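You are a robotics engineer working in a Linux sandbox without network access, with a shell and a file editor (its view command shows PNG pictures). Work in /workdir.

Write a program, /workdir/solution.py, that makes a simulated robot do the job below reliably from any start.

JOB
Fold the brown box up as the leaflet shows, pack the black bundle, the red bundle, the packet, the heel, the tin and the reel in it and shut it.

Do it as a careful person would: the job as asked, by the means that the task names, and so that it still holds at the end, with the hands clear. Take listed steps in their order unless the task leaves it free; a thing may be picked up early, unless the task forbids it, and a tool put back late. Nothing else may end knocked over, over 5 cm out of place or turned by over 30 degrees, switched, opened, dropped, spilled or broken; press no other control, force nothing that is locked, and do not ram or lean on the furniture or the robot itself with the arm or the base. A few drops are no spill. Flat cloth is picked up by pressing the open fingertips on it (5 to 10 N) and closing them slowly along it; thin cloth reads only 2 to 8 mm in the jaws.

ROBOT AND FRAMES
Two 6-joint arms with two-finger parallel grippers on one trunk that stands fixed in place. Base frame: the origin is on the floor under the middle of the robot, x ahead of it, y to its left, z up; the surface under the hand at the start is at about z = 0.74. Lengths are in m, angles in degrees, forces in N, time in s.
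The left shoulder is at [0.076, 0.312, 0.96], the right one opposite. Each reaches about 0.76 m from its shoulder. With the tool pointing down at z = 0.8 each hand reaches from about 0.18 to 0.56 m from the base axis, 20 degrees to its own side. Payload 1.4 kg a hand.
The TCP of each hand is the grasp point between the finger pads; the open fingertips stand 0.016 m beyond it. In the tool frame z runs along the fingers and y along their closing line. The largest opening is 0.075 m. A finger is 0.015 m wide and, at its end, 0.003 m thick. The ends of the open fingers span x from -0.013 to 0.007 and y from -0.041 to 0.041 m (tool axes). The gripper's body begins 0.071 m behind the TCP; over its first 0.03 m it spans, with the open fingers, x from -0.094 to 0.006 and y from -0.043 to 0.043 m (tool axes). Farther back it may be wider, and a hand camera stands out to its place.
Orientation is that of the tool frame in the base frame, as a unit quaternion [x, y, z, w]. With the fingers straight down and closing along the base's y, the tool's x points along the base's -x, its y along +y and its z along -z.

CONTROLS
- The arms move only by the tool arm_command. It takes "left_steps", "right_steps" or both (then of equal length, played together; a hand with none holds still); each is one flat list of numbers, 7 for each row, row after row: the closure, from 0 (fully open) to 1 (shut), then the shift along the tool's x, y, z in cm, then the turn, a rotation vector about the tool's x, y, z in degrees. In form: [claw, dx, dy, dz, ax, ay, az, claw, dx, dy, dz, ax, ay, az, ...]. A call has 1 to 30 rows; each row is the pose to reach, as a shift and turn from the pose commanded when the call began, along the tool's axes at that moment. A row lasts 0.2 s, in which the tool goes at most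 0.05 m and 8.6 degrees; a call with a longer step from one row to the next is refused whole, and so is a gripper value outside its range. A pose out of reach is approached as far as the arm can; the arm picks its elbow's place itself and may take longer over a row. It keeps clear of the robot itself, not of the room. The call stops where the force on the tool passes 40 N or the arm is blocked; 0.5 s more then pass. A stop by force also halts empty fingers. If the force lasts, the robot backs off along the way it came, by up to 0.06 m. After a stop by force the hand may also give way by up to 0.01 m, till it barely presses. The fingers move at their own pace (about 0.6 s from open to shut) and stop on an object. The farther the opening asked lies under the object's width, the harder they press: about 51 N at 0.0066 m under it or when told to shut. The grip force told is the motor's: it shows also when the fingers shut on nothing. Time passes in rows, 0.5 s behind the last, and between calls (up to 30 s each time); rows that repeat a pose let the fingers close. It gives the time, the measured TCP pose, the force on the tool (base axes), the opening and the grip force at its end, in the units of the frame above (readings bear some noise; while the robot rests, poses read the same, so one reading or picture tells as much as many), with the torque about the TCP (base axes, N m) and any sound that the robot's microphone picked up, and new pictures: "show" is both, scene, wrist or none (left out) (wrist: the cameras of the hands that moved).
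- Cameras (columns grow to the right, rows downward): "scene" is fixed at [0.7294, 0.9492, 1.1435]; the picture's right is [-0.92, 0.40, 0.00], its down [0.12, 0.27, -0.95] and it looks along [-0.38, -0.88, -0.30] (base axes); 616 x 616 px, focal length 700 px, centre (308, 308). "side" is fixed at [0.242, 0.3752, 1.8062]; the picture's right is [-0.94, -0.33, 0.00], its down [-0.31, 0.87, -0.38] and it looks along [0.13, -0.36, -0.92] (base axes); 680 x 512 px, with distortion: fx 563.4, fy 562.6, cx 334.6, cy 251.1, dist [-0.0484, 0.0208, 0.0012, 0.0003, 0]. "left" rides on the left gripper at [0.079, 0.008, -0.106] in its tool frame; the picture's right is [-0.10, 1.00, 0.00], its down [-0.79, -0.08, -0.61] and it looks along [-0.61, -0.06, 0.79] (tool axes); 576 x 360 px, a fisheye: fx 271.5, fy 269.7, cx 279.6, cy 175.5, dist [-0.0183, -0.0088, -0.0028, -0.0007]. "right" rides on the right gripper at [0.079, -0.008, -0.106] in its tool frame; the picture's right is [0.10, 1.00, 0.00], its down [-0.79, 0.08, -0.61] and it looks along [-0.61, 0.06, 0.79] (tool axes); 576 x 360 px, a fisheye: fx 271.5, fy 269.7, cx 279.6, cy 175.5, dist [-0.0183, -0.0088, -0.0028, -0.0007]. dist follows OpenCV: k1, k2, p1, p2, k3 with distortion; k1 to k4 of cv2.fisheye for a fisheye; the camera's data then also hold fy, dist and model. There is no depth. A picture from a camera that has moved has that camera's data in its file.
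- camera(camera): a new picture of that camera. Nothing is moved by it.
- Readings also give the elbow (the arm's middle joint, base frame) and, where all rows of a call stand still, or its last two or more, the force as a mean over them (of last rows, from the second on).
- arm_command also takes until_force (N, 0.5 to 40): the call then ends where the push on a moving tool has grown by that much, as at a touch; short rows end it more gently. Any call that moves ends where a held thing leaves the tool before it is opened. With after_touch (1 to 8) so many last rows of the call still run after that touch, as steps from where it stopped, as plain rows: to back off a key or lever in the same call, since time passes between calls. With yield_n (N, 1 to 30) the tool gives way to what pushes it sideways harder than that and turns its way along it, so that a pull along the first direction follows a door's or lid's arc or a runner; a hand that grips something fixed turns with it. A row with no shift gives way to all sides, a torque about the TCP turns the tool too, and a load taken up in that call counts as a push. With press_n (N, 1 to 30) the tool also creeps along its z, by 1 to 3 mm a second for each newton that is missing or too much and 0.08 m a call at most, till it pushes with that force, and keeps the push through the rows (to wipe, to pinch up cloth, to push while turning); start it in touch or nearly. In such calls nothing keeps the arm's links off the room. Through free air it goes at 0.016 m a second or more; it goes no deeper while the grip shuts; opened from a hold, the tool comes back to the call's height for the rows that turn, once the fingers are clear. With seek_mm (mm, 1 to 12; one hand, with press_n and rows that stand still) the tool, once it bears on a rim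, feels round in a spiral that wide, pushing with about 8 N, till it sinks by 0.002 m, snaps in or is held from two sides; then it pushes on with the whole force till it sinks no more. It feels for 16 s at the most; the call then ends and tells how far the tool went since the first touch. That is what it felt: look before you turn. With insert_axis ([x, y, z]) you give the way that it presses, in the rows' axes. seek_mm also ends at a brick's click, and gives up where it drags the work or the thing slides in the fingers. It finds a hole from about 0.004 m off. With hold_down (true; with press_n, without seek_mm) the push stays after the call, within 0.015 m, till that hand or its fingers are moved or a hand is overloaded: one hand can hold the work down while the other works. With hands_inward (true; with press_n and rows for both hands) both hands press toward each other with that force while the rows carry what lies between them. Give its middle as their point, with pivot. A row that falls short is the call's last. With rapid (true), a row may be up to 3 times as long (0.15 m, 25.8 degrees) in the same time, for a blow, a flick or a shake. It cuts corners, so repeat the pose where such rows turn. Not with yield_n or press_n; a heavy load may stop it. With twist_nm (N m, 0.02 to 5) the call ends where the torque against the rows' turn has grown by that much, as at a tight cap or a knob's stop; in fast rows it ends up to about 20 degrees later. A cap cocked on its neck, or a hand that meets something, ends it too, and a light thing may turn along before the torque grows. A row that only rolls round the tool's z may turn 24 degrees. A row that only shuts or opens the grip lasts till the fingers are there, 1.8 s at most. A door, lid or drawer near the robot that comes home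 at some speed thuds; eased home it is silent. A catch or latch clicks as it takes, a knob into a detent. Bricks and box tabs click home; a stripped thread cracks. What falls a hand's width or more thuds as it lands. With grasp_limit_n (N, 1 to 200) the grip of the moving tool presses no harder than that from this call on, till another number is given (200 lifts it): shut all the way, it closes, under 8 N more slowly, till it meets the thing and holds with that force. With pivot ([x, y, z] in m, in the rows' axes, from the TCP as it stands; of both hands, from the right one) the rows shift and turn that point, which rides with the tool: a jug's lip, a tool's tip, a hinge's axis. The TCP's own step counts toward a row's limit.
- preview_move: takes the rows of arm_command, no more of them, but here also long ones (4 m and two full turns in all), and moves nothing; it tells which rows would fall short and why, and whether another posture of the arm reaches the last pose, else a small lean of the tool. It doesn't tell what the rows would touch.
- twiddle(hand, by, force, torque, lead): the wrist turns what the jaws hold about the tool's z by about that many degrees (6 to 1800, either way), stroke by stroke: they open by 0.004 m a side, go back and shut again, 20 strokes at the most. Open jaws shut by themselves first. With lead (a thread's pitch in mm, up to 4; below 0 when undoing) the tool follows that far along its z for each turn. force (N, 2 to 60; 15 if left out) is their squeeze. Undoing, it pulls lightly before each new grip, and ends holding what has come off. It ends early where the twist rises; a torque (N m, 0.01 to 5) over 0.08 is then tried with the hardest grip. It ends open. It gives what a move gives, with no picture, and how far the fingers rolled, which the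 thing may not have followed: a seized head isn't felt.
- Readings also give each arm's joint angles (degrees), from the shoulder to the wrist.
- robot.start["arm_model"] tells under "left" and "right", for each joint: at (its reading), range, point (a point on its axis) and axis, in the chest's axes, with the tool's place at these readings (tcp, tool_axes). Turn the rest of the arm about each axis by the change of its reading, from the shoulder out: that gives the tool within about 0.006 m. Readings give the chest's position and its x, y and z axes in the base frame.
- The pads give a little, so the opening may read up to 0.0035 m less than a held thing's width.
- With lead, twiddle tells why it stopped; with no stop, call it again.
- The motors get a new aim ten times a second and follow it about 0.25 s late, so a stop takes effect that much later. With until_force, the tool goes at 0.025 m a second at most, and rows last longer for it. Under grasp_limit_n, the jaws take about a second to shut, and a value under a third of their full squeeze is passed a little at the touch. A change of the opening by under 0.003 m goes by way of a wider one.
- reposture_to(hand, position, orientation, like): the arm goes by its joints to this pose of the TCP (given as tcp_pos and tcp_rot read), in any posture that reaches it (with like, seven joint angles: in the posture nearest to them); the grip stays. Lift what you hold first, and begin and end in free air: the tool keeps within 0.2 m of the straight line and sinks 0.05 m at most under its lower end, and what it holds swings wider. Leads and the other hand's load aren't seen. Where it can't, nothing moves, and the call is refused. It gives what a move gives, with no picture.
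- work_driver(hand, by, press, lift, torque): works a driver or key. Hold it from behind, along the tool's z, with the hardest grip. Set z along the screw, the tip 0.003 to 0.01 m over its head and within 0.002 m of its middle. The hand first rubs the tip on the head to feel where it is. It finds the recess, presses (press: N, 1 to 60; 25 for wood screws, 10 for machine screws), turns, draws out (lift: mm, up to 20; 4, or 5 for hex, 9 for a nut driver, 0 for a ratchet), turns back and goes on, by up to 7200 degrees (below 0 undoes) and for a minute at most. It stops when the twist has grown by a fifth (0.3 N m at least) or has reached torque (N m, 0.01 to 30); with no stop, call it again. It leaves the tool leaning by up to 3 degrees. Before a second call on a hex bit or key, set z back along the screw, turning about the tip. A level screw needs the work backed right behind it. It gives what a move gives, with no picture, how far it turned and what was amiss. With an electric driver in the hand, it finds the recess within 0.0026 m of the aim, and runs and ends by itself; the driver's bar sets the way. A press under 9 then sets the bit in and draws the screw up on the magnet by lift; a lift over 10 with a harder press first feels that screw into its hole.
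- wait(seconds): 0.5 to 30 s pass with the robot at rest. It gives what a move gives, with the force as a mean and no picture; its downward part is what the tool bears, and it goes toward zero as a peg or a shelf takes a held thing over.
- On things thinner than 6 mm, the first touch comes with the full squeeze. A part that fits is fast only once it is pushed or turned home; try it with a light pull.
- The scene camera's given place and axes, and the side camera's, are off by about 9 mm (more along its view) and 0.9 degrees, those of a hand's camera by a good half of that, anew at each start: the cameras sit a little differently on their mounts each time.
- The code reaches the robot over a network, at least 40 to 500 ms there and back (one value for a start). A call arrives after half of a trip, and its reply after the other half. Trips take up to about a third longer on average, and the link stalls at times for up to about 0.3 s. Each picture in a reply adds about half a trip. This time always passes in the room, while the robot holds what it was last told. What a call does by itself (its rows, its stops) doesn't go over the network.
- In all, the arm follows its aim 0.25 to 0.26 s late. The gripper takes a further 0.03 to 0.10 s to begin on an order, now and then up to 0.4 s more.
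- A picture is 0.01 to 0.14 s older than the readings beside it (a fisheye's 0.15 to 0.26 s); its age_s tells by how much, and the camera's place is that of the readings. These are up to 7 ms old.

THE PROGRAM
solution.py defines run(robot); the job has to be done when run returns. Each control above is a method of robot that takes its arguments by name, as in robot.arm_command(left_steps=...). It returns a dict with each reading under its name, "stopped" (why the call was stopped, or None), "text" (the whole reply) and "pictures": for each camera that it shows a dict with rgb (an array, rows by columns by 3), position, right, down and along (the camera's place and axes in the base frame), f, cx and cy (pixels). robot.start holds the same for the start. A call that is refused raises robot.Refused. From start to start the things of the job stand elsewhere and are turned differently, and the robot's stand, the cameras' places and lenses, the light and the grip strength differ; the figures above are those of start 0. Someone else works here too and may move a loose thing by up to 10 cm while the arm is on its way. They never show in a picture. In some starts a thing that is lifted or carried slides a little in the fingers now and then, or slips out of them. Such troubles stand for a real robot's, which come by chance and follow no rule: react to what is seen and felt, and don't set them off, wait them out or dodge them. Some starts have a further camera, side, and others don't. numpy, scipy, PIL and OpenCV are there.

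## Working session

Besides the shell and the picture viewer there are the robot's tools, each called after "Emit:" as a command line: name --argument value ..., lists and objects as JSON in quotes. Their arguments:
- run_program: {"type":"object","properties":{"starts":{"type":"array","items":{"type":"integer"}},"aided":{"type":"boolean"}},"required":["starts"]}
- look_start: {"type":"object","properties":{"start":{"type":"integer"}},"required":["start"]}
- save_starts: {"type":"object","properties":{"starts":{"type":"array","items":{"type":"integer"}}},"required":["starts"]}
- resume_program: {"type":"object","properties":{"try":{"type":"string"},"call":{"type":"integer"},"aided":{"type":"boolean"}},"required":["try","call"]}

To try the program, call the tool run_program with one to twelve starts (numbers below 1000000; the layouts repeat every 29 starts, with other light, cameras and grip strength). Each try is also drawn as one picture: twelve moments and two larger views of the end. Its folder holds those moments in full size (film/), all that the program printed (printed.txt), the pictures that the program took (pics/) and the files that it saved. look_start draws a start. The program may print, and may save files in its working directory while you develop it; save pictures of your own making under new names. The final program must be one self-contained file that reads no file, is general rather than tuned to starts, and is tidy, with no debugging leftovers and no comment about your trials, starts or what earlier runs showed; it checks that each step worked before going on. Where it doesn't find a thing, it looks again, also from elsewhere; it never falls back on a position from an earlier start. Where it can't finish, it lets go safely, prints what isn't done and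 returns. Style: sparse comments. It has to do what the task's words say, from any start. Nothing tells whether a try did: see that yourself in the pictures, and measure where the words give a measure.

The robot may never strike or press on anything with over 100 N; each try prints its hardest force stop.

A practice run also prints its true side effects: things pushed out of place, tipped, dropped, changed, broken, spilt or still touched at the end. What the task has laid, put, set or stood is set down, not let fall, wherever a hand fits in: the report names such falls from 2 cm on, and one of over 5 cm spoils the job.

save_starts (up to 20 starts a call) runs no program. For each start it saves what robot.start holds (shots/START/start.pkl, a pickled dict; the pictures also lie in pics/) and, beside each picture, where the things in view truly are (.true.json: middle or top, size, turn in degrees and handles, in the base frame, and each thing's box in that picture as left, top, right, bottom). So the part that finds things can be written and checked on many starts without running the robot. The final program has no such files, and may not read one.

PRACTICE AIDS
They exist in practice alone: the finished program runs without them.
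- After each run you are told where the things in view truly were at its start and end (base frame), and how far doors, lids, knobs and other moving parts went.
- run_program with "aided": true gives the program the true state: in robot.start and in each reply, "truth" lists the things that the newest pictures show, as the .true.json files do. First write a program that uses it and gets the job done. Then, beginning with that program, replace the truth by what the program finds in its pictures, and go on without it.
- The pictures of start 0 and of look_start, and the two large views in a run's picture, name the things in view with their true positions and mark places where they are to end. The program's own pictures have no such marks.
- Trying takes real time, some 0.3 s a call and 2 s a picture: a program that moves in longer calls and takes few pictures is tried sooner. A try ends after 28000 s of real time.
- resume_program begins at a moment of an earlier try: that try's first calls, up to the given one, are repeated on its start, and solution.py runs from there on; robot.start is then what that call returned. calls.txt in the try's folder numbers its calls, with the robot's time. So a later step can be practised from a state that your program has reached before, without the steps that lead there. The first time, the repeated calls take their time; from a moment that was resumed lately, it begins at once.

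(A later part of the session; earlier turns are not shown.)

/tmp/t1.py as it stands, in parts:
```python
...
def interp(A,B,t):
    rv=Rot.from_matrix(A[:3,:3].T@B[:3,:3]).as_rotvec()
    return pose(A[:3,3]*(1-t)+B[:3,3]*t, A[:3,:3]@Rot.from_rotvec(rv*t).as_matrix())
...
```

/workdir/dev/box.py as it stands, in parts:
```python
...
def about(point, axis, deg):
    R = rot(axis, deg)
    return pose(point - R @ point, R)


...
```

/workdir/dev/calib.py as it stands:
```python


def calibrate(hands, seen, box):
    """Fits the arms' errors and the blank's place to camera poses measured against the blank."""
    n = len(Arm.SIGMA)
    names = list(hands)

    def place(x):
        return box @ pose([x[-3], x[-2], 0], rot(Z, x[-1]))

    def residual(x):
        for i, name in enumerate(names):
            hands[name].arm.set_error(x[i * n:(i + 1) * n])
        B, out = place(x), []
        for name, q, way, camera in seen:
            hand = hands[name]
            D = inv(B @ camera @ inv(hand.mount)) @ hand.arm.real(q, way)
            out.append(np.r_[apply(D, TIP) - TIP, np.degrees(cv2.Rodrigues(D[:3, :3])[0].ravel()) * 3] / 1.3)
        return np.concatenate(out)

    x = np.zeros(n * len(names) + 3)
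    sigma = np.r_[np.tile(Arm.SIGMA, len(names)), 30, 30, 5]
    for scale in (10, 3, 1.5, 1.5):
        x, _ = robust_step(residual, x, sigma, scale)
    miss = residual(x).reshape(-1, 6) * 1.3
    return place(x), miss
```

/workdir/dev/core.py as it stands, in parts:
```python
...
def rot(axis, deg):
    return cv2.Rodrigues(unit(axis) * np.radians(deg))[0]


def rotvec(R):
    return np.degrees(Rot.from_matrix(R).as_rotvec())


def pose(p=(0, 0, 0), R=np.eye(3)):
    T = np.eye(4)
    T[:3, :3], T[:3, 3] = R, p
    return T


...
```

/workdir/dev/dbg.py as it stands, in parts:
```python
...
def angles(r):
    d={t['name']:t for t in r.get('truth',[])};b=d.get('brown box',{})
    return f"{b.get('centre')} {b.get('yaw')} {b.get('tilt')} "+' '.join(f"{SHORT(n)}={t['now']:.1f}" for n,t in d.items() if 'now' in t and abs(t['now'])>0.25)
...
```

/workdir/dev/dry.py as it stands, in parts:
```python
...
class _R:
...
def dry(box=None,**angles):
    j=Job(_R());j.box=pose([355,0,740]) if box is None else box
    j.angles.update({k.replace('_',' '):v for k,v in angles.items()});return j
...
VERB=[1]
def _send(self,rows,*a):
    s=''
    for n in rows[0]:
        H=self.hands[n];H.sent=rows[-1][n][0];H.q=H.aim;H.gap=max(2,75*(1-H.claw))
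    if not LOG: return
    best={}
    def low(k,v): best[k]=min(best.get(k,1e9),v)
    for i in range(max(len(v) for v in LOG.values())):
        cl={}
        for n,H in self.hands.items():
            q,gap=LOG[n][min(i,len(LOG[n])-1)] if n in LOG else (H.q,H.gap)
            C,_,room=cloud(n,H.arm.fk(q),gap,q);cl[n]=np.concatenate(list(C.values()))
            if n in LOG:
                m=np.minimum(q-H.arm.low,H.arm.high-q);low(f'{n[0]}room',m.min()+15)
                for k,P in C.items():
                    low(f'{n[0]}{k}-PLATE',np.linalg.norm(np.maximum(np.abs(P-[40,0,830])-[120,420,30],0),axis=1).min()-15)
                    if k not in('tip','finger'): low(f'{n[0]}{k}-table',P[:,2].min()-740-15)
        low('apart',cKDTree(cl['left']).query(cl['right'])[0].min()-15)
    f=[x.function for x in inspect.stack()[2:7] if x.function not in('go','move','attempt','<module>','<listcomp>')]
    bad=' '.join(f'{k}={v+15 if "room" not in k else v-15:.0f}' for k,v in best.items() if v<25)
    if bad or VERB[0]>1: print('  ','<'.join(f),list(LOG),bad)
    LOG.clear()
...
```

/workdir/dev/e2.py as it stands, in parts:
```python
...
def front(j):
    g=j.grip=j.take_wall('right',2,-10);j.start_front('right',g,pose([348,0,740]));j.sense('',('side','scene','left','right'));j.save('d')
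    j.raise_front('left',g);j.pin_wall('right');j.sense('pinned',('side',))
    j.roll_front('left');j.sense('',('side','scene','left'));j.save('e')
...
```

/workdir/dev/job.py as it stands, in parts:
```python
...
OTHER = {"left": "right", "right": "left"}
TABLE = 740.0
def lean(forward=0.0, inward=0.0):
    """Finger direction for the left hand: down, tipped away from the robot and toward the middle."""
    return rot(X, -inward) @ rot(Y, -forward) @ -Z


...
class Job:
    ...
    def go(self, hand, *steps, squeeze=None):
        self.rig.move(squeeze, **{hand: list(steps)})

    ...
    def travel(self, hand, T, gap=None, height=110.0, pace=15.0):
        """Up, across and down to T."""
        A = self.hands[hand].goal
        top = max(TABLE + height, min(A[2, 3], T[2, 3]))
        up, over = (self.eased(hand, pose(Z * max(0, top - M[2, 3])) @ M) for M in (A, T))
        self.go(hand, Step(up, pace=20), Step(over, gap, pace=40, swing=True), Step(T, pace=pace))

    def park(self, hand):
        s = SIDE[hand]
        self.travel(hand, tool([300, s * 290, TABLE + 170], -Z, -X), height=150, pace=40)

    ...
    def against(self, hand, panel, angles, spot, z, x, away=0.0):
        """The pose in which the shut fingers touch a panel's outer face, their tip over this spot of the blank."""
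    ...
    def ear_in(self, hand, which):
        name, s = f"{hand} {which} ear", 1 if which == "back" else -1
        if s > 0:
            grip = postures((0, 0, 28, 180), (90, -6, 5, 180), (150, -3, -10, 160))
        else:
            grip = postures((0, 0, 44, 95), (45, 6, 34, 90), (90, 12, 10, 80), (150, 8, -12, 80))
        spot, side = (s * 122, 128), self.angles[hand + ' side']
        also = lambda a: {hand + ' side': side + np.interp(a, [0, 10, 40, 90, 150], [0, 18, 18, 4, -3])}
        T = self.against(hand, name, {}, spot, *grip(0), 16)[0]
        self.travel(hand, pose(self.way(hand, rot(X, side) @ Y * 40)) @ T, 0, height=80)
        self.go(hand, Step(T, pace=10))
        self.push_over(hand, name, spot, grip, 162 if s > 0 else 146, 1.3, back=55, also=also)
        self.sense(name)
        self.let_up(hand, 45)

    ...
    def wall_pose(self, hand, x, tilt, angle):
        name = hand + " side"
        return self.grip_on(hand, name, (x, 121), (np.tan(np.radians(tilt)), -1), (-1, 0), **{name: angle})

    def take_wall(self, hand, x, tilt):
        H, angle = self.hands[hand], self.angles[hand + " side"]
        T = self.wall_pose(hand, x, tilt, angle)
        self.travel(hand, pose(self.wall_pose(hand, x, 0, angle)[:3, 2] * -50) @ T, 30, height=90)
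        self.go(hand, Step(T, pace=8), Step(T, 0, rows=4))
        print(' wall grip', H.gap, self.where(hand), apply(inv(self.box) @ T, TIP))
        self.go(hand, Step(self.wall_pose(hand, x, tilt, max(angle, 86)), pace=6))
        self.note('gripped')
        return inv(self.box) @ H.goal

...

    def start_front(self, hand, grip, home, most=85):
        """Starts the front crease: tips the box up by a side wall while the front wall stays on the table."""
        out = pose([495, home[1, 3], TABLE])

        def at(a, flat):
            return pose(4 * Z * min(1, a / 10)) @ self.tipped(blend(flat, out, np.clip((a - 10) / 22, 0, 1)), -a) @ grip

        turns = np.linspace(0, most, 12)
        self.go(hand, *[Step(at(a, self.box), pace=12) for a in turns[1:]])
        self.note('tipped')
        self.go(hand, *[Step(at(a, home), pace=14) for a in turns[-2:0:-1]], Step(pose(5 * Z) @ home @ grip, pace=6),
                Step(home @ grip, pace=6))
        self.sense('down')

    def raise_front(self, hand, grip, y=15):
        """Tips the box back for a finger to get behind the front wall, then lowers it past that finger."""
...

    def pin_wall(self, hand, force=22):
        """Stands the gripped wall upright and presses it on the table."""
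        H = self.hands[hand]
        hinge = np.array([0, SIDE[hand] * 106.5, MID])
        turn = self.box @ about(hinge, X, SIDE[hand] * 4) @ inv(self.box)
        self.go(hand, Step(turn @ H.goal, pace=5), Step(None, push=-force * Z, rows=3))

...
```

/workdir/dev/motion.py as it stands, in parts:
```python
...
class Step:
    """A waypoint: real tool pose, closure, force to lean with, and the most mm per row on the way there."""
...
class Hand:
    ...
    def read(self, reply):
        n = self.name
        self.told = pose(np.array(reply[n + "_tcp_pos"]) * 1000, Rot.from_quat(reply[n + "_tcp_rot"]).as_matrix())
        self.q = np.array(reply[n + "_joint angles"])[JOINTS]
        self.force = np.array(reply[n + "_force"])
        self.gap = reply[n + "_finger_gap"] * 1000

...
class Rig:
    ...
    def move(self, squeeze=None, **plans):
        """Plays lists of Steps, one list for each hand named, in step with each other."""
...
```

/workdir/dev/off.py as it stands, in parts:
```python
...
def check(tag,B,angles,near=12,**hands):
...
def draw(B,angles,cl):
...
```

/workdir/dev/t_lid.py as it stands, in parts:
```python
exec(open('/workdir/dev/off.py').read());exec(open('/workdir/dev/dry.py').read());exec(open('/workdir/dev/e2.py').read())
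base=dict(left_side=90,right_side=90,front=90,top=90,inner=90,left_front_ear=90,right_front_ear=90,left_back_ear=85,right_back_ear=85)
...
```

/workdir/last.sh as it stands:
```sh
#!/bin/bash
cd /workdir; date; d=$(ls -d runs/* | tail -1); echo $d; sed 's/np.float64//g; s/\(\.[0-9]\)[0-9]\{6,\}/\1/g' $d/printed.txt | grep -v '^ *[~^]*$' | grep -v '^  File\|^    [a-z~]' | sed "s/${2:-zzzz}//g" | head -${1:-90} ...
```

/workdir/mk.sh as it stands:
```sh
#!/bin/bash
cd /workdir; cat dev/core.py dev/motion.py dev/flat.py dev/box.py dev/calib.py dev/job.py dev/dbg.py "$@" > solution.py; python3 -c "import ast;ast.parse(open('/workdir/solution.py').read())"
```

View /tmp/a.png

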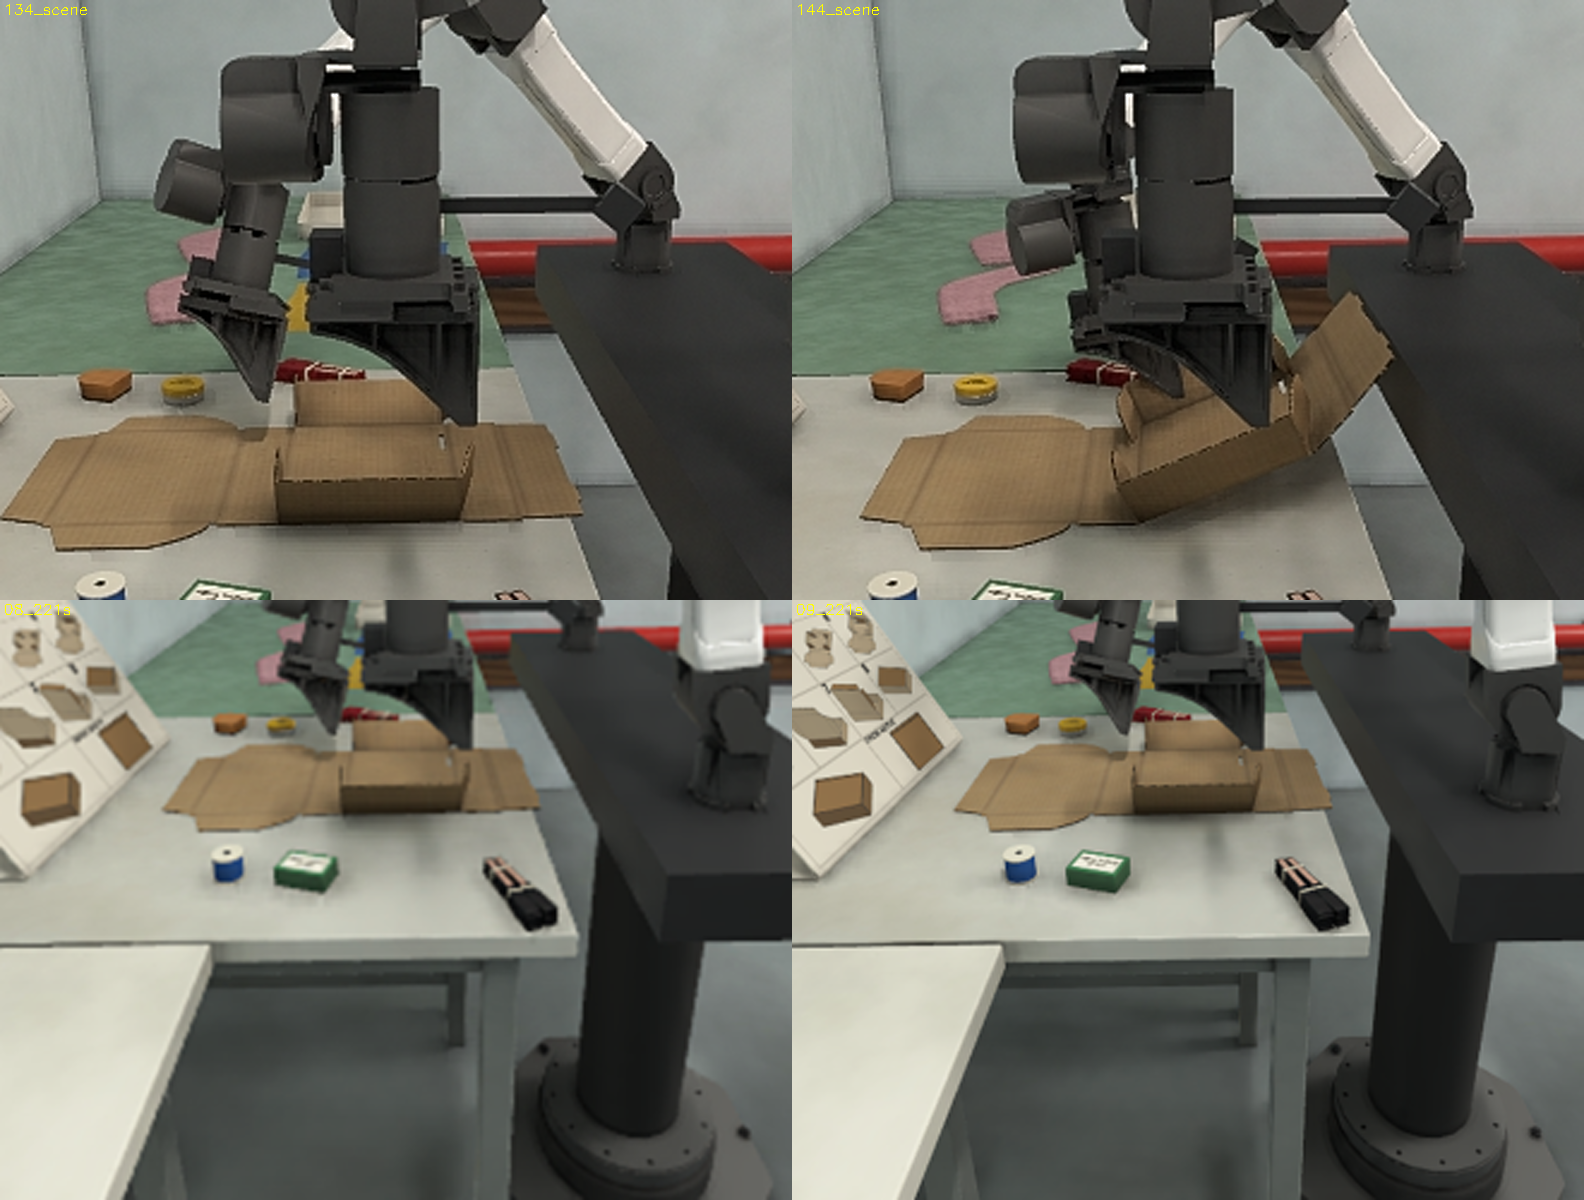

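```bash
cd /workdir && python3 - <<'E'
s=open('dev/job.py').read()
s=s.replace("* -50) @ T, 30, height=90)\n","* -50) @ T, 30, height=125)\n        self.sense('wall', (hand,))\n        T = self.wall_pose(hand, x, tilt, angle)\n")
s=s.replace("162 if s > 0 else 146","(162 if hand == 'left' else 154) if s > 0 else 146")
open('dev/job.py','w').write(s)
E
./mk.sh dev/e2.py
```

```text
(no output)
```

Emit:
resume_program --try "runs/030_start10" --call 59 --aided true

```text
start 10: the program crashed; ended at 250 s after 60 calls; force stops 0; side effects: fb box right side is still touched; picture: runs/057_start10/film.png
truly, at the start (base frame, m): brown box middle [0.392, 0.04, 0.741], turned -90.0 degrees; black bundle middle [0.257, 0.29, 0.75], turned 21.0 degrees; brown box inside top [0.393, 0.04, 0.743], turned -90.0 degrees; red bundle middle [0.434, -0.251, 0.75], turned -116.0 degrees; packet middle [0.478, 0.25, 0.751], turned 163.0 degrees; heel middle [0.68, -0.226, 0.751], turned 73.0 degrees; tin middle [0.585, -0.205, 0.75], turned -2.0 degrees; reel middle [0.565, 0.24, 0.755], turned 147.0 degrees; yellow duster middle [0.373, -0.577, 0.74]; pink sock middle [0.64, -0.682, 0.743]; brown box left front ear middle [0.287, 0.172, 0.741], turned to -0.0 degrees (shut 90.0, open 0.0); brown box left side middle [0.392, 0.171, 0.741], turned to 0.0 degrees (shut 90.0, open 0.0)
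truly, at the end (base frame, m): brown box middle [0.363, -0.005, 0.766], turned -90.0 degrees; black bundle middle [0.257, 0.29, 0.75], turned 21.0 degrees; brown box inside top [0.365, -0.005, 0.767], turned -90.0 degrees; red bundle middle [0.434, -0.251, 0.75], turned -116.0 degrees; packet middle [0.478, 0.25, 0.751], turned 163.0 degrees; heel middle [0.68, -0.226, 0.751], turned 73.0 degrees; tin middle [0.585, -0.205, 0.75], turned -2.0 degrees; reel middle [0.565, 0.24, 0.755], turned 147.0 degrees; brown box right side middle [0.369, -0.114, 0.79], turned to 84.4 degrees (shut 90.0, open 0.0); brown box inner wall middle [0.228, -0.004, 0.844], turned to 1.4 degrees (shut 90.0, open 0.0); brown box wall top middle [0.248, -0.004, 0.825], turned to 1.3 degrees (shut 90.0, open 0.0); brown box right back ear middle [0.441, -0.087, 0.77], turned to 92.7 degrees (shut 90.0, open 0.0); brown box front wall middle [0.269, -0.004, 0.807], turned to 23.9 degrees (shut 90.0, open 0.0); brown box right front ear middle [0.292, -0.085, 0.817], turned to 77.2 degrees (shut 90.0, open 0.0); brown box left front ear middle [0.293, 0.084, 0.823], turned to 73.7 degrees (shut 90.0, open 0.0); brown box back wall middle [0.463, -0.006, 0.742], turned to 16.5 degrees (shut 90.0, open 0.0)
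truly, parts that move: brown box left front ear turns from 90 (shut) to 0 (open) degrees: -0 at the start, -1 to 141.4 on the way, 73.7 at the end; brown box left side turns from 90 (shut) to 0 (open) degrees: 0 at the start, 0 to 76 on the way, 71.8 at the end; brown box front wall turns from 90 (shut) to 0 (open) degrees: 0 at the start, 0 to 54.9 on the way, 23.9 at the end; brown box back wall turns from 90 (shut) to 0 (open) degrees: 0 at the start, -1.3 to 16.5 on the way, 16.5 at the end; brown box wall top turns from 90 (shut) to 0 (open) degrees: -0 at the start, -0 to 3.9 on the way, 1.3 at the end; brown box left back ear turns from 90 (shut) to 0 (open) degrees: -1 at the start, -1 to 169.1 on the way, 91.3 at the end; brown box right side turns from 90 (shut) to 0 (open) degrees: 72.2 at the start, 59.7 to 88.3 on the way, 84.4 at the end; brown box inner wall turns from 90 (shut) to 0 (open) degrees: -0 at the start, -0 to 3.1 on the way, 1.4 at the end
7  [0.377, -0.007, 0.742] -89.0 0 Rbear=93.1 Rside=60.9 Lbear=91.3 Rfear=77.9 Lside=71.8
== saved c at call 107
#109 wall [0.377, -0.007, 0.742] -89.0 0 Rside=60.9 Rbear=93.1 Rfear=77.9
 wall grip 2.0 [ -0.2 115.9  15.7] [   2.  -113.6   14.2]
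#111 gripped [0.379, -0.008, 0.742] -90.0 0 Rside=84.6 Rbear=93.1 Rfear=77.8 bwall=0.5
#112 tipped [0.419, -0.004, 0.816] -88.0 61 Rside=88.2 Rbear=93.0 Rfear=86.3 fwall=54.9 bwall=-1.3 walltop=3.7 innerwall=2.6
#113 down [0.36, -0.004, 0.747] -91.0 4 Rside=85.5 Rbear=92.8 Rfear=77.2 bwall=4.4 fwall=23.9 walltop=1.3 innerwall=1.4
#117  [0.36, -0.004, 0.747] -91.0 4 Rside=85.5 Rbear=92.8 Rfear=77.2 bwall=4.4 fwall=23.9 walltop=1.3 innerwall=1.4
== saved d at call 117
#118 back [0.363, -0.004, 0.766] -91.0 17 Rside=84.6 Rbear=92.7 Rfear=77.2 bwall=16.5 fwall=23.9 walltop=1.3 innerwall=1.4
   STOP 119 ['left'] ["left hand out of reach, approached as far as the arm can: row 24 (row 24: the arm would meet the robot's body; short by 0.01 m and 0.0 degrees)"] | []
Traceback (most recent call last):
  File "solution.py", line 1094, in run
    ears(j);front(j)
            ~~~~~^^^
  File "solution.py", line 1090, in front
    j.raise_front('left',g);j.pin_wall('right');j.sense('pinned',('side',))
    ~~~~~~~~~~~~~^^^^^^^^^^
  File "solution.py", line 795, in raise_front
    self.travel(hand, finger.T, 0, height=170, pace=10)
    ~~~~~~~~~~~^^^^^^^^^^^^^^^^^^^^^^^^^^^^^^^^^^^^^^^^
  File "solution.py", line 623, in travel
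    self.go(hand, Step(up, pace=20), Step(over, gap, pace=40, swing=True), Step(T, pace=pace))
    ~~~~~~~^^^^^^^^^^^^^^^^^^^^^^^^^^^^^^^^^^^^^^^^^^^^^^^^^^^^^^^^^^^^^^^^^^^^^^^^^^^^^^^^^^^
  File "solution.py", line 599, in go
    self.rig.move(squeeze, **{hand: list(steps)})
    ~~~~~~~~~~~~~^^^^^^^^^^^^^^^^^^^^^^^^^^^^^^^^
  File "solution.py", line 385, in move
    self.send(rows[i:i + 30], squeeze)
    ~~~~~~~~~^^^^^^^^^^^^^^^^^^^^^^^^^
  File "solution.py", line 1042, in _send1
    try: _send0(self,rows,*a)
         ~~~~~~^^^^^^^^^^^^^^
  File "solution.py", line 409, in send
    raise Stopped(str(reply["stopped"] or short))
<run_path>.Stopped: ["left hand out of reach, approached as far as the arm can: row 24 (row 24: the arm would meet the robot's body; short by 0.01 m and 0.0 degrees)"]
```

```bash
cd /workdir && ./last.sh 130 ' \(Lfear\|Rfear\)=[0-9.]*' | tail -n +14
```

```text
#93 left front ear [0.377, -0.007, 0.741] -89.0 0 Rbear=93.1 Lside=70.6
 press ((-12.1), 1.3) [ 24.7 101.6  15.2] [ 1.8 -2.3  0.1]
#99 pressed [0.377, -0.007, 0.741] -89.0 0 Lbear=169.1 Lside=72.7 Rbear=93.1 Rside=60.9
#100 left back ear [0.377, -0.007, 0.741] -89.0 0 Lbear=94.0 Rbear=93.1 Lside=72.6 Rside=60.9
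   OFF 101 left 27 mm 3.3 deg [29.9 67.5 35.8 81.  86.6 24.3] [-0.4  0.3 -1.4]
#107  [0.377, -0.007, 0.742] -89.0 0 Rbear=93.1 Rside=60.9 Lbear=91.3 Lside=71.8
== saved c at call 107
#109 wall [0.377, -0.007, 0.742] -89.0 0 Rside=60.9 Rbear=93.1
 wall grip 2.0 [ -0.2 115.9  15.7] [   2.  -113.6   14.2]
#111 gripped [0.379, -0.008, 0.742] -90.0 0 Rside=84.6 Rbear=93.1 bwall=0.5
#112 tipped [0.419, -0.004, 0.816] -88.0 61 Rside=88.2 Rbear=93.0 fwall=54.9 bwall=-1.3 walltop=3.7 innerwall=2.6
#113 down [0.36, -0.004, 0.747] -91.0 4 Rside=85.5 Rbear=92.8 bwall=4.4 fwall=23.9 walltop=1.3 innerwall=1.4
#117  [0.36, -0.004, 0.747] -91.0 4 Rside=85.5 Rbear=92.8 bwall=4.4 fwall=23.9 walltop=1.3 innerwall=1.4
== saved d at call 117
#118 back [0.363, -0.004, 0.766] -91.0 17 Rside=84.6 Rbear=92.7 bwall=16.5 fwall=23.9 walltop=1.3 innerwall=1.4
   STOP 119 ['left'] ["left hand out of reach, approached as far as the arm can: row 24 (row 24: the arm would meet the robot's body; short by 0.01 m and 0.0 degrees)"] | []
Traceback (most recent call last):
<run_path>.Stopped: ["left hand out of reach, approached as far as the arm can: row 24 (row 24: the arm would meet the robot's body; short by 0.01 m and 0.0 degrees)"]
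```

```bash
cd /workdir && for r in 037 038 039 040 041 042; do echo == $r; grep -h "wall grip\|gripped\|tipped\| down \| back " runs/$r*/printed.txt | cut -c1-170; done; diff <(sed -n '/def start_front/,/def raise_front/p' runs/042*/solution.py) <(sed -n '/def start_front/,/def raise_front/p' solution.py); diff <(sed -n '/def take_wall/,/def tipped/p' runs/042*/solution.py) <(sed -n '/def take_wall/,/def tipped/p' solution.py);  diff <(sed -n '/^class Hand/,/^# ---- the flat/p' runs/042*/solution.py) <(sed -n '/^class Hand/,/^# ---- the flat/p' solution.py)
```

```text
== 037
 wall grip 2.1 [  4.8 115.6  16. ] [   8.  -113.    14.4]
#105 gripped [0.378, -0.007, 0.742] -90.0 0 Rside=84.7 Rbear=87.3 Rfear=77.5
#106 tipped [0.4, -0.006, 0.826] -87.0 83 Rside=89.3 Rbear=87.3 Rfear=88.7 fwall=76.5 bwall=-1.4 walltop=3.8 innerwall=3.2
#107 down [0.357, -0.004, 0.742] -90.0 0 Rside=84.9 Rbear=87.3 Rfear=77.9 fwall=33.1 walltop=1.3 innerwall=1.4
== 038
 wall grip 2.1 [ 18.1 116.3  15.7] [  20.  -113.    14.4]
#105 gripped [0.377, -0.007, 0.742] -90.0 0 Rside=84.8 Rbear=87.3 Rfear=77.5 Lbear=78.7
== 039
 wall grip 2.1 [ -0.1 115.6  16.3] [   2.  -113.    14.4]
#105 gripped [0.377, -0.007, 0.742] -90.0 0 Rside=84.9 Rbear=87.3 Rfear=77.5
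#106 tipped [0.415, -0.007, 0.827] -86.0 83 Rside=89.9 Rbear=87.3 Rfear=88.8 fwall=75.9 walltop=3.8 bwall=-1.3 innerwall=3.2
#107 down [0.35, -0.003, 0.742] -90.0 0 Rside=85.0 Rbear=87.3 Rfear=77.8 fwall=32.2 walltop=1.3 innerwall=1.4
#108 back [0.357, -0.002, 0.765] -90.0 16 Rside=83.7 Rbear=87.1 Rfear=77.8 bwall=14.0 fwall=32.1 walltop=1.3 innerwall=1.4
== 040
 wall grip 2.1 [  0.6 115.9  16.1] [   2.  -113.    14.4]
#105 gripped [0.377, -0.007, 0.741] -91.0 0 Rside=84.9 Rbear=87.3 Rfear=77.5
#106 tipped [0.418, -0.009, 0.83] -87.0 85 Rside=89.6 Rbear=87.3 Rfear=88.7 fwall=75.3 walltop=4.0 bwall=-1.4 innerwall=3.4
#107 down [0.348, -0.003, 0.742] -90.0 0 Rside=85.0 Rbear=87.3 Rfear=78.0 fwall=33.2 walltop=1.4 innerwall=1.4
#108 back [0.36, -0.002, 0.762] -90.0 14 Rside=83.3 Rbear=87.1 Rfear=77.9 bwall=12.7 fwall=33.2 walltop=1.3 innerwall=1.4
== 041
 wall grip 2.1 [ -0.1 115.6  16.3] [   2.  -113.    14.4]
#105 gripped [0.377, -0.007, 0.742] -90.0 0 Rside=84.9 Rbear=87.3 Rfear=77.5
#106 tipped [0.418, -0.008, 0.831] -87.0 84 Rside=90.0 Rbear=87.3 Rfear=88.7 fwall=74.1 walltop=4.4 bwall=-1.3 innerwall=3.7
#107 down [0.351, -0.002, 0.742] -90.0 0 Rside=85.0 Rbear=87.3 Rfear=77.8 fwall=32.2 walltop=1.3 innerwall=1.4
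#108 back [0.358, -0.002, 0.765] -90.0 16 Rside=83.8 Rbear=87.1 Rfear=77.8 bwall=13.5 fwall=32.2 walltop=1.3 innerwall=1.4
== 042
 wall grip 2.1 [  0.3 115.7  15.9] [   2.  -113.    14.4]
#105 gripped [0.377, -0.007, 0.742] -91.0 0 Rside=84.9 Rbear=87.3 Rfear=77.5
#106 tipped [0.418, -0.008, 0.831] -87.0 85 Rside=89.8 Rbear=87.3 Rfear=88.7 fwall=74.8 walltop=4.0 bwall=-1.5 innerwall=3.4
#107 down [0.349, -0.002, 0.742] -90.0 0 Rside=84.8 Rbear=87.3 Rfear=77.8 fwall=33.3 walltop=1.3 innerwall=1.4
#108 back [0.361, -0.001, 0.762] -90.0 14 Rside=83.7 Rbear=87.1 Rfear=77.9 bwall=12.6 fwall=33.3 walltop=1.3 innerwall=1.4
4c4,6
<         self.travel(hand, pose(self.wall_pose(hand, x, 0, angle)[:3, 2] * -50) @ T, 30, height=90)
---
>         self.travel(hand, pose(self.wall_pose(hand, x, 0, angle)[:3, 2] * -50) @ T, 30, height=125)
>         self.sense('wall', (hand,))
>         T = self.wall_pose(hand, x, tilt, angle)
7c9
<         self.go(hand, Step(self.wall_pose(hand, x, tilt, 86), pace=6))
---
>         self.go(hand, Step(self.wall_pose(hand, x, tilt, max(angle, 86)), pace=6))
39a40,42
>     def flex(self, q):
>         return self.arm.jacobian(q)[1][:3].T @ self.push / 1000 / GAIN
> 
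41a45,47
>         if step.T is None and step.push.any() and not self.moved:
>             self.aim = self.q
>         self.moved = True
62c68
<             flex = self.arm.jacobian(q)[1][:3].T @ self.push / 1000 / GAIN
---
>             q = q + self.flex(q)
66c72
<             command = q + STICK * self.lead + flex - SAG
---
>             command = q + STICK * self.lead - SAG
77c83
<         self.calls = 0
---
>         self.calls = self.clicks = 0
81a88
>         self.clicks += sum(line.count("click") for line in reply.get("text", "").split("\n") if "heard" in line)
91c98
<     def move(self, **plans):
---
>     def move(self, squeeze=None, **plans):
94,95c101,102
<         for n in plans:
<             self.hands[n].at = self.hands[n].q
---
>         for H in map(self.hands.get, plans):
>             H.at, H.moved = H.q + H.flex(H.q), False
111c118,125
<             self.send(rows[i:i + 30])
---
>             self.send(rows[i:i + 30], squeeze)
>         for _ in range(3):
>             before = [self.hands[n].q for n in plans]
>             if not any(np.abs(H.q - H.aim).max() > 4 and not H.push.any() for H in map(self.hands.get, plans)):
>                 break
>             self.send(rows[-1:] * 2)
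>             if max(np.abs(self.hands[n].q - q).max() for n, q in zip(plans, before)) < 1:
>                 break
113,114c127,128
<     def send(self, rows):
<         args = {}
---
>     def send(self, rows, squeeze=None):
>         args = {} if squeeze is None else {"grasp_limit_n": squeeze}
121,122c135,138
<         if reply["stopped"] or "out of reach" in reply["text"]:
<             for n in rows[0]:
---
>         short = [line for line in reply["text"].split("\n") if "out of reach" in line]
>         if reply["stopped"] or short:
>             idle = {n: [Step(push=H.push, rows=2)] for n, H in self.hands.items() if n not in rows[0] and H.push.any()}
>             for n in HANDS if reply["stopped"] else rows[0]:
124,125c140,142
<             raise Stopped(str(reply["stopped"] or [l for l in reply["text"].split("\n") if "out of reach" in l]))
< 
---
>             if idle and reply["stopped"]:
>                 self.move(**idle)
>             raise Stopped(str(reply["stopped"] or short))
```

```bash
cd /workdir
python3 - <<'E'
s=open('dev/job.py').read()
a=s.index('    def start_front(self');b=s.index('    def pin_wall')
s=s[:a]+'''    def raise_front(self, hand, grip, y=10):
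        """Lifts the nose of the box for a finger to get under the front wall, then lowers it past that finger."""
        other, home = OTHER[hand], pose([350, 0, TABLE])

        def box(lift, back):
            return home @ about(318.7 * X, Y, lift) @ about(79 * X, Y, back)

        def at(lift, back, front, forward, force, away=0.0):
            self.box = box(lift, back)
            T, normal = self.against(hand, "inner", {"front": front}, (-164, y), lean(forward + lift + back, 25), Y, away)
            return Step(T, push=normal * force, pace=8), Step(self.box @ grip, push=-Z * np.interp(lift, [0, 8], [2.5, 1.2]) * force, pace=8)

        self.go(other, Step(box(0, 5) @ grip, pace=8), Step(box(14, 10) @ grip, pace=10))
        self.note('nose up')
        T = at(14, 10, 0, 25, 0, 15)[0].T
        self.travel(hand, T @ pose(-35 * Z), 0, height=170, pace=10)
        self.sense('nose', ('scene', hand))
        print(self.box[:3, 3], rotvec(self.box[:3, :3]), box(14, 10)[:3, 3])
        self.go(hand, Step(T, pace=10))
        keys = np.array([(14, 10, 0, 25, 0), (11, 11, 14, 22, 3), (7, 12, 30, 16, 3), (0, 14, 52, 8, 3), (0, 0, 74, 4, 3)])
        for a, b in zip(keys[:-1], keys[1:]):
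            path = [at(*key) for key in np.linspace(a, b, 3)[1:]]
            self.rig.move(**{hand: [p[0] for p in path], other: [p[1] for p in path]})
            self.sense(str(b), ('scene',))

'''+s[b:]
s=s.replace("lean(forward + lift + back, 25)","rot(Y, -lift - back) @ lean(forward, 25)")
open('dev/job.py','w').write(s)
s=open('dev/e2.py').read()
s=s.replace("g=j.grip=j.take_wall('right',2,-10);j.start_front('right',g,pose([348,0,740]));j.sense('',('side','scene','left','right'));j.save('d')","g=j.grip=j.take_wall('right',26,8)")
open('dev/e2.py','w').write(s)
s=open('dev/dry.py').read()
s=s.replace("                    if k not in('tip','finger'): low(f'{n[0]}{k}-table',P[:,2].min()-740-15)","""                    if k not in('tip','finger'): low(f'{n[0]}{k}-table',P[:,2].min()-740-15)""")
s=s.replace("    if bad or VERB[0]>1: print('  ','<'.join(f),list(LOG),bad)","    if bad or VERB[0]>1: print('  ','<'.join(f),list(LOG),bad,*([self.hands[n].q.round() for n in LOG] if VERB[0]>1 else []))")
open('dev/dry.py','w').write(s)
E
cat > /tmp/v.py <<'E'
exec(open('/workdir/dev/off.py').read());exec(open('/workdir/dev/dry.py').read());exec(open('/workdir/dev/e2.py').read())
base=dict(left_side=72,right_side=61,left_front_ear=76,right_front_ear=76,left_back_ear=92,right_back_ear=92)
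j=dry(pose([350,0,740]),**base);j.park('left');j.park('right');VERB[0]=2
rows=[]
def sense(s,tag='',c=()):
    if tag.startswith('[') or tag=='nose':
        k=[float(v) for v in tag[1:-1].split()] if tag!='nose' else [14,10,0]
        A={**s.angles,'front':k[2],'back':k[1],'right side':86}
        cl=check(tag,s.box,A,**{h:(H.goal,H.gap) for h,H in s.hands.items()});print('tip',s.hands['left'].tip);rows.append(draw(s.box,A,cl)[1])
Job.sense=sense
g=j.take_wall('right',26,8);j.raise_front('left',g)
j.angles['right side']=90
for a in (80,90):
    j.angles['front']=a;T,_=j.against('left','inner',{},(-166,15),lean(0,25),Y);cl=check(str(a),j.box,j.angles,left=(T,45),right=(j.hands['right'].goal,2))
rows.append(draw(j.box,j.angles,cl)[1])
cv2.imwrite('/tmp/a.png',np.vstack([np.hstack(rows[:3]),np.hstack(rows[3:6])]))
E
python3 /tmp/v.py
```

```text
   travel<park ['left'] lroom=8
   travel<take_wall ['right']  [ 12.  26. 119.  19.  63.  19.]
   take_wall ['right']  [ 16.  34. 120.   9.  65.  23.]
 wall grip 2 [ 26.  113.5  14.2] [  26.  -113.5   14.2]
   take_wall ['right']  [ 28.  36. 107.  29.  91.  29.]
   raise_front ['right'] rroom=9 [23. 54. 60. 79. 80. 22.]
   travel<raise_front ['left'] ltip-PLATE=35 [ 82.  -7. 135.  23. 112. -20.]
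nose | L room 40 | R room 9 tip-Rside -1 finger-Rside -1 | apart 173
tip [182.4  23.4 887.4]
[364.    0.  830.1] [ 0. 24.  0.] [364.    0.  830.1]
   raise_front ['left'] ltip-PLATE=27 lfinger-PLATE=26 [ 79.   0. 136.  14. 109. -23.]
   raise_front ['left', 'right']  [ 75.  -2. 132.  21. 104. -25.] [23. 52. 67. 72. 81. 23.]
[11 11 14 22  3] | L room 43 tip-inner 1 finger-inner -1 | R room 16 tip-Rside -1 finger-Rside -1 | apart 135
tip [206.7  10.  879.7]
   raise_front ['left', 'right']  [ 69.  -1. 131.  23.  96. -27.] [24. 49. 75. 63. 83. 25.]
[ 7 12 30 16  3] | L room 45 tip-inner -0 finger-inner -1 | R room 24 tip-Rside -1 finger-Rside -1 | apart 111
tip [213.7  10.  875.4]
   raise_front ['left', 'right']  [ 61.   4. 129.  21.  85. -31.] [25. 47. 87. 50. 84. 26.]
[ 0 14 52  8  3] | L room 47 tip-inner -1 finger-inner -0 | R room 38 tip-Rside -1 finger-Rside -1 | apart 80
tip [229.3  10.  851.9]
   raise_front ['left', 'right']  [ 58.  11. 129.  16.  80. -32.] [ 28.  36. 107.  28.  91.  29.]
[ 0  0 74  4  3] | L room 46 tip-inner -1 finger-inner 1 | R room 60 tip-Rside -1 finger-Rside -1 | apart 64
tip [236.4  10.  820. ]
80 | L room 50 | R room 60 tip-Rside -1 finger-Rside 0 | apart 68
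90 | L room 53 | R room 60 tip-Rside -1 finger-Rside 0 | apart 70
```

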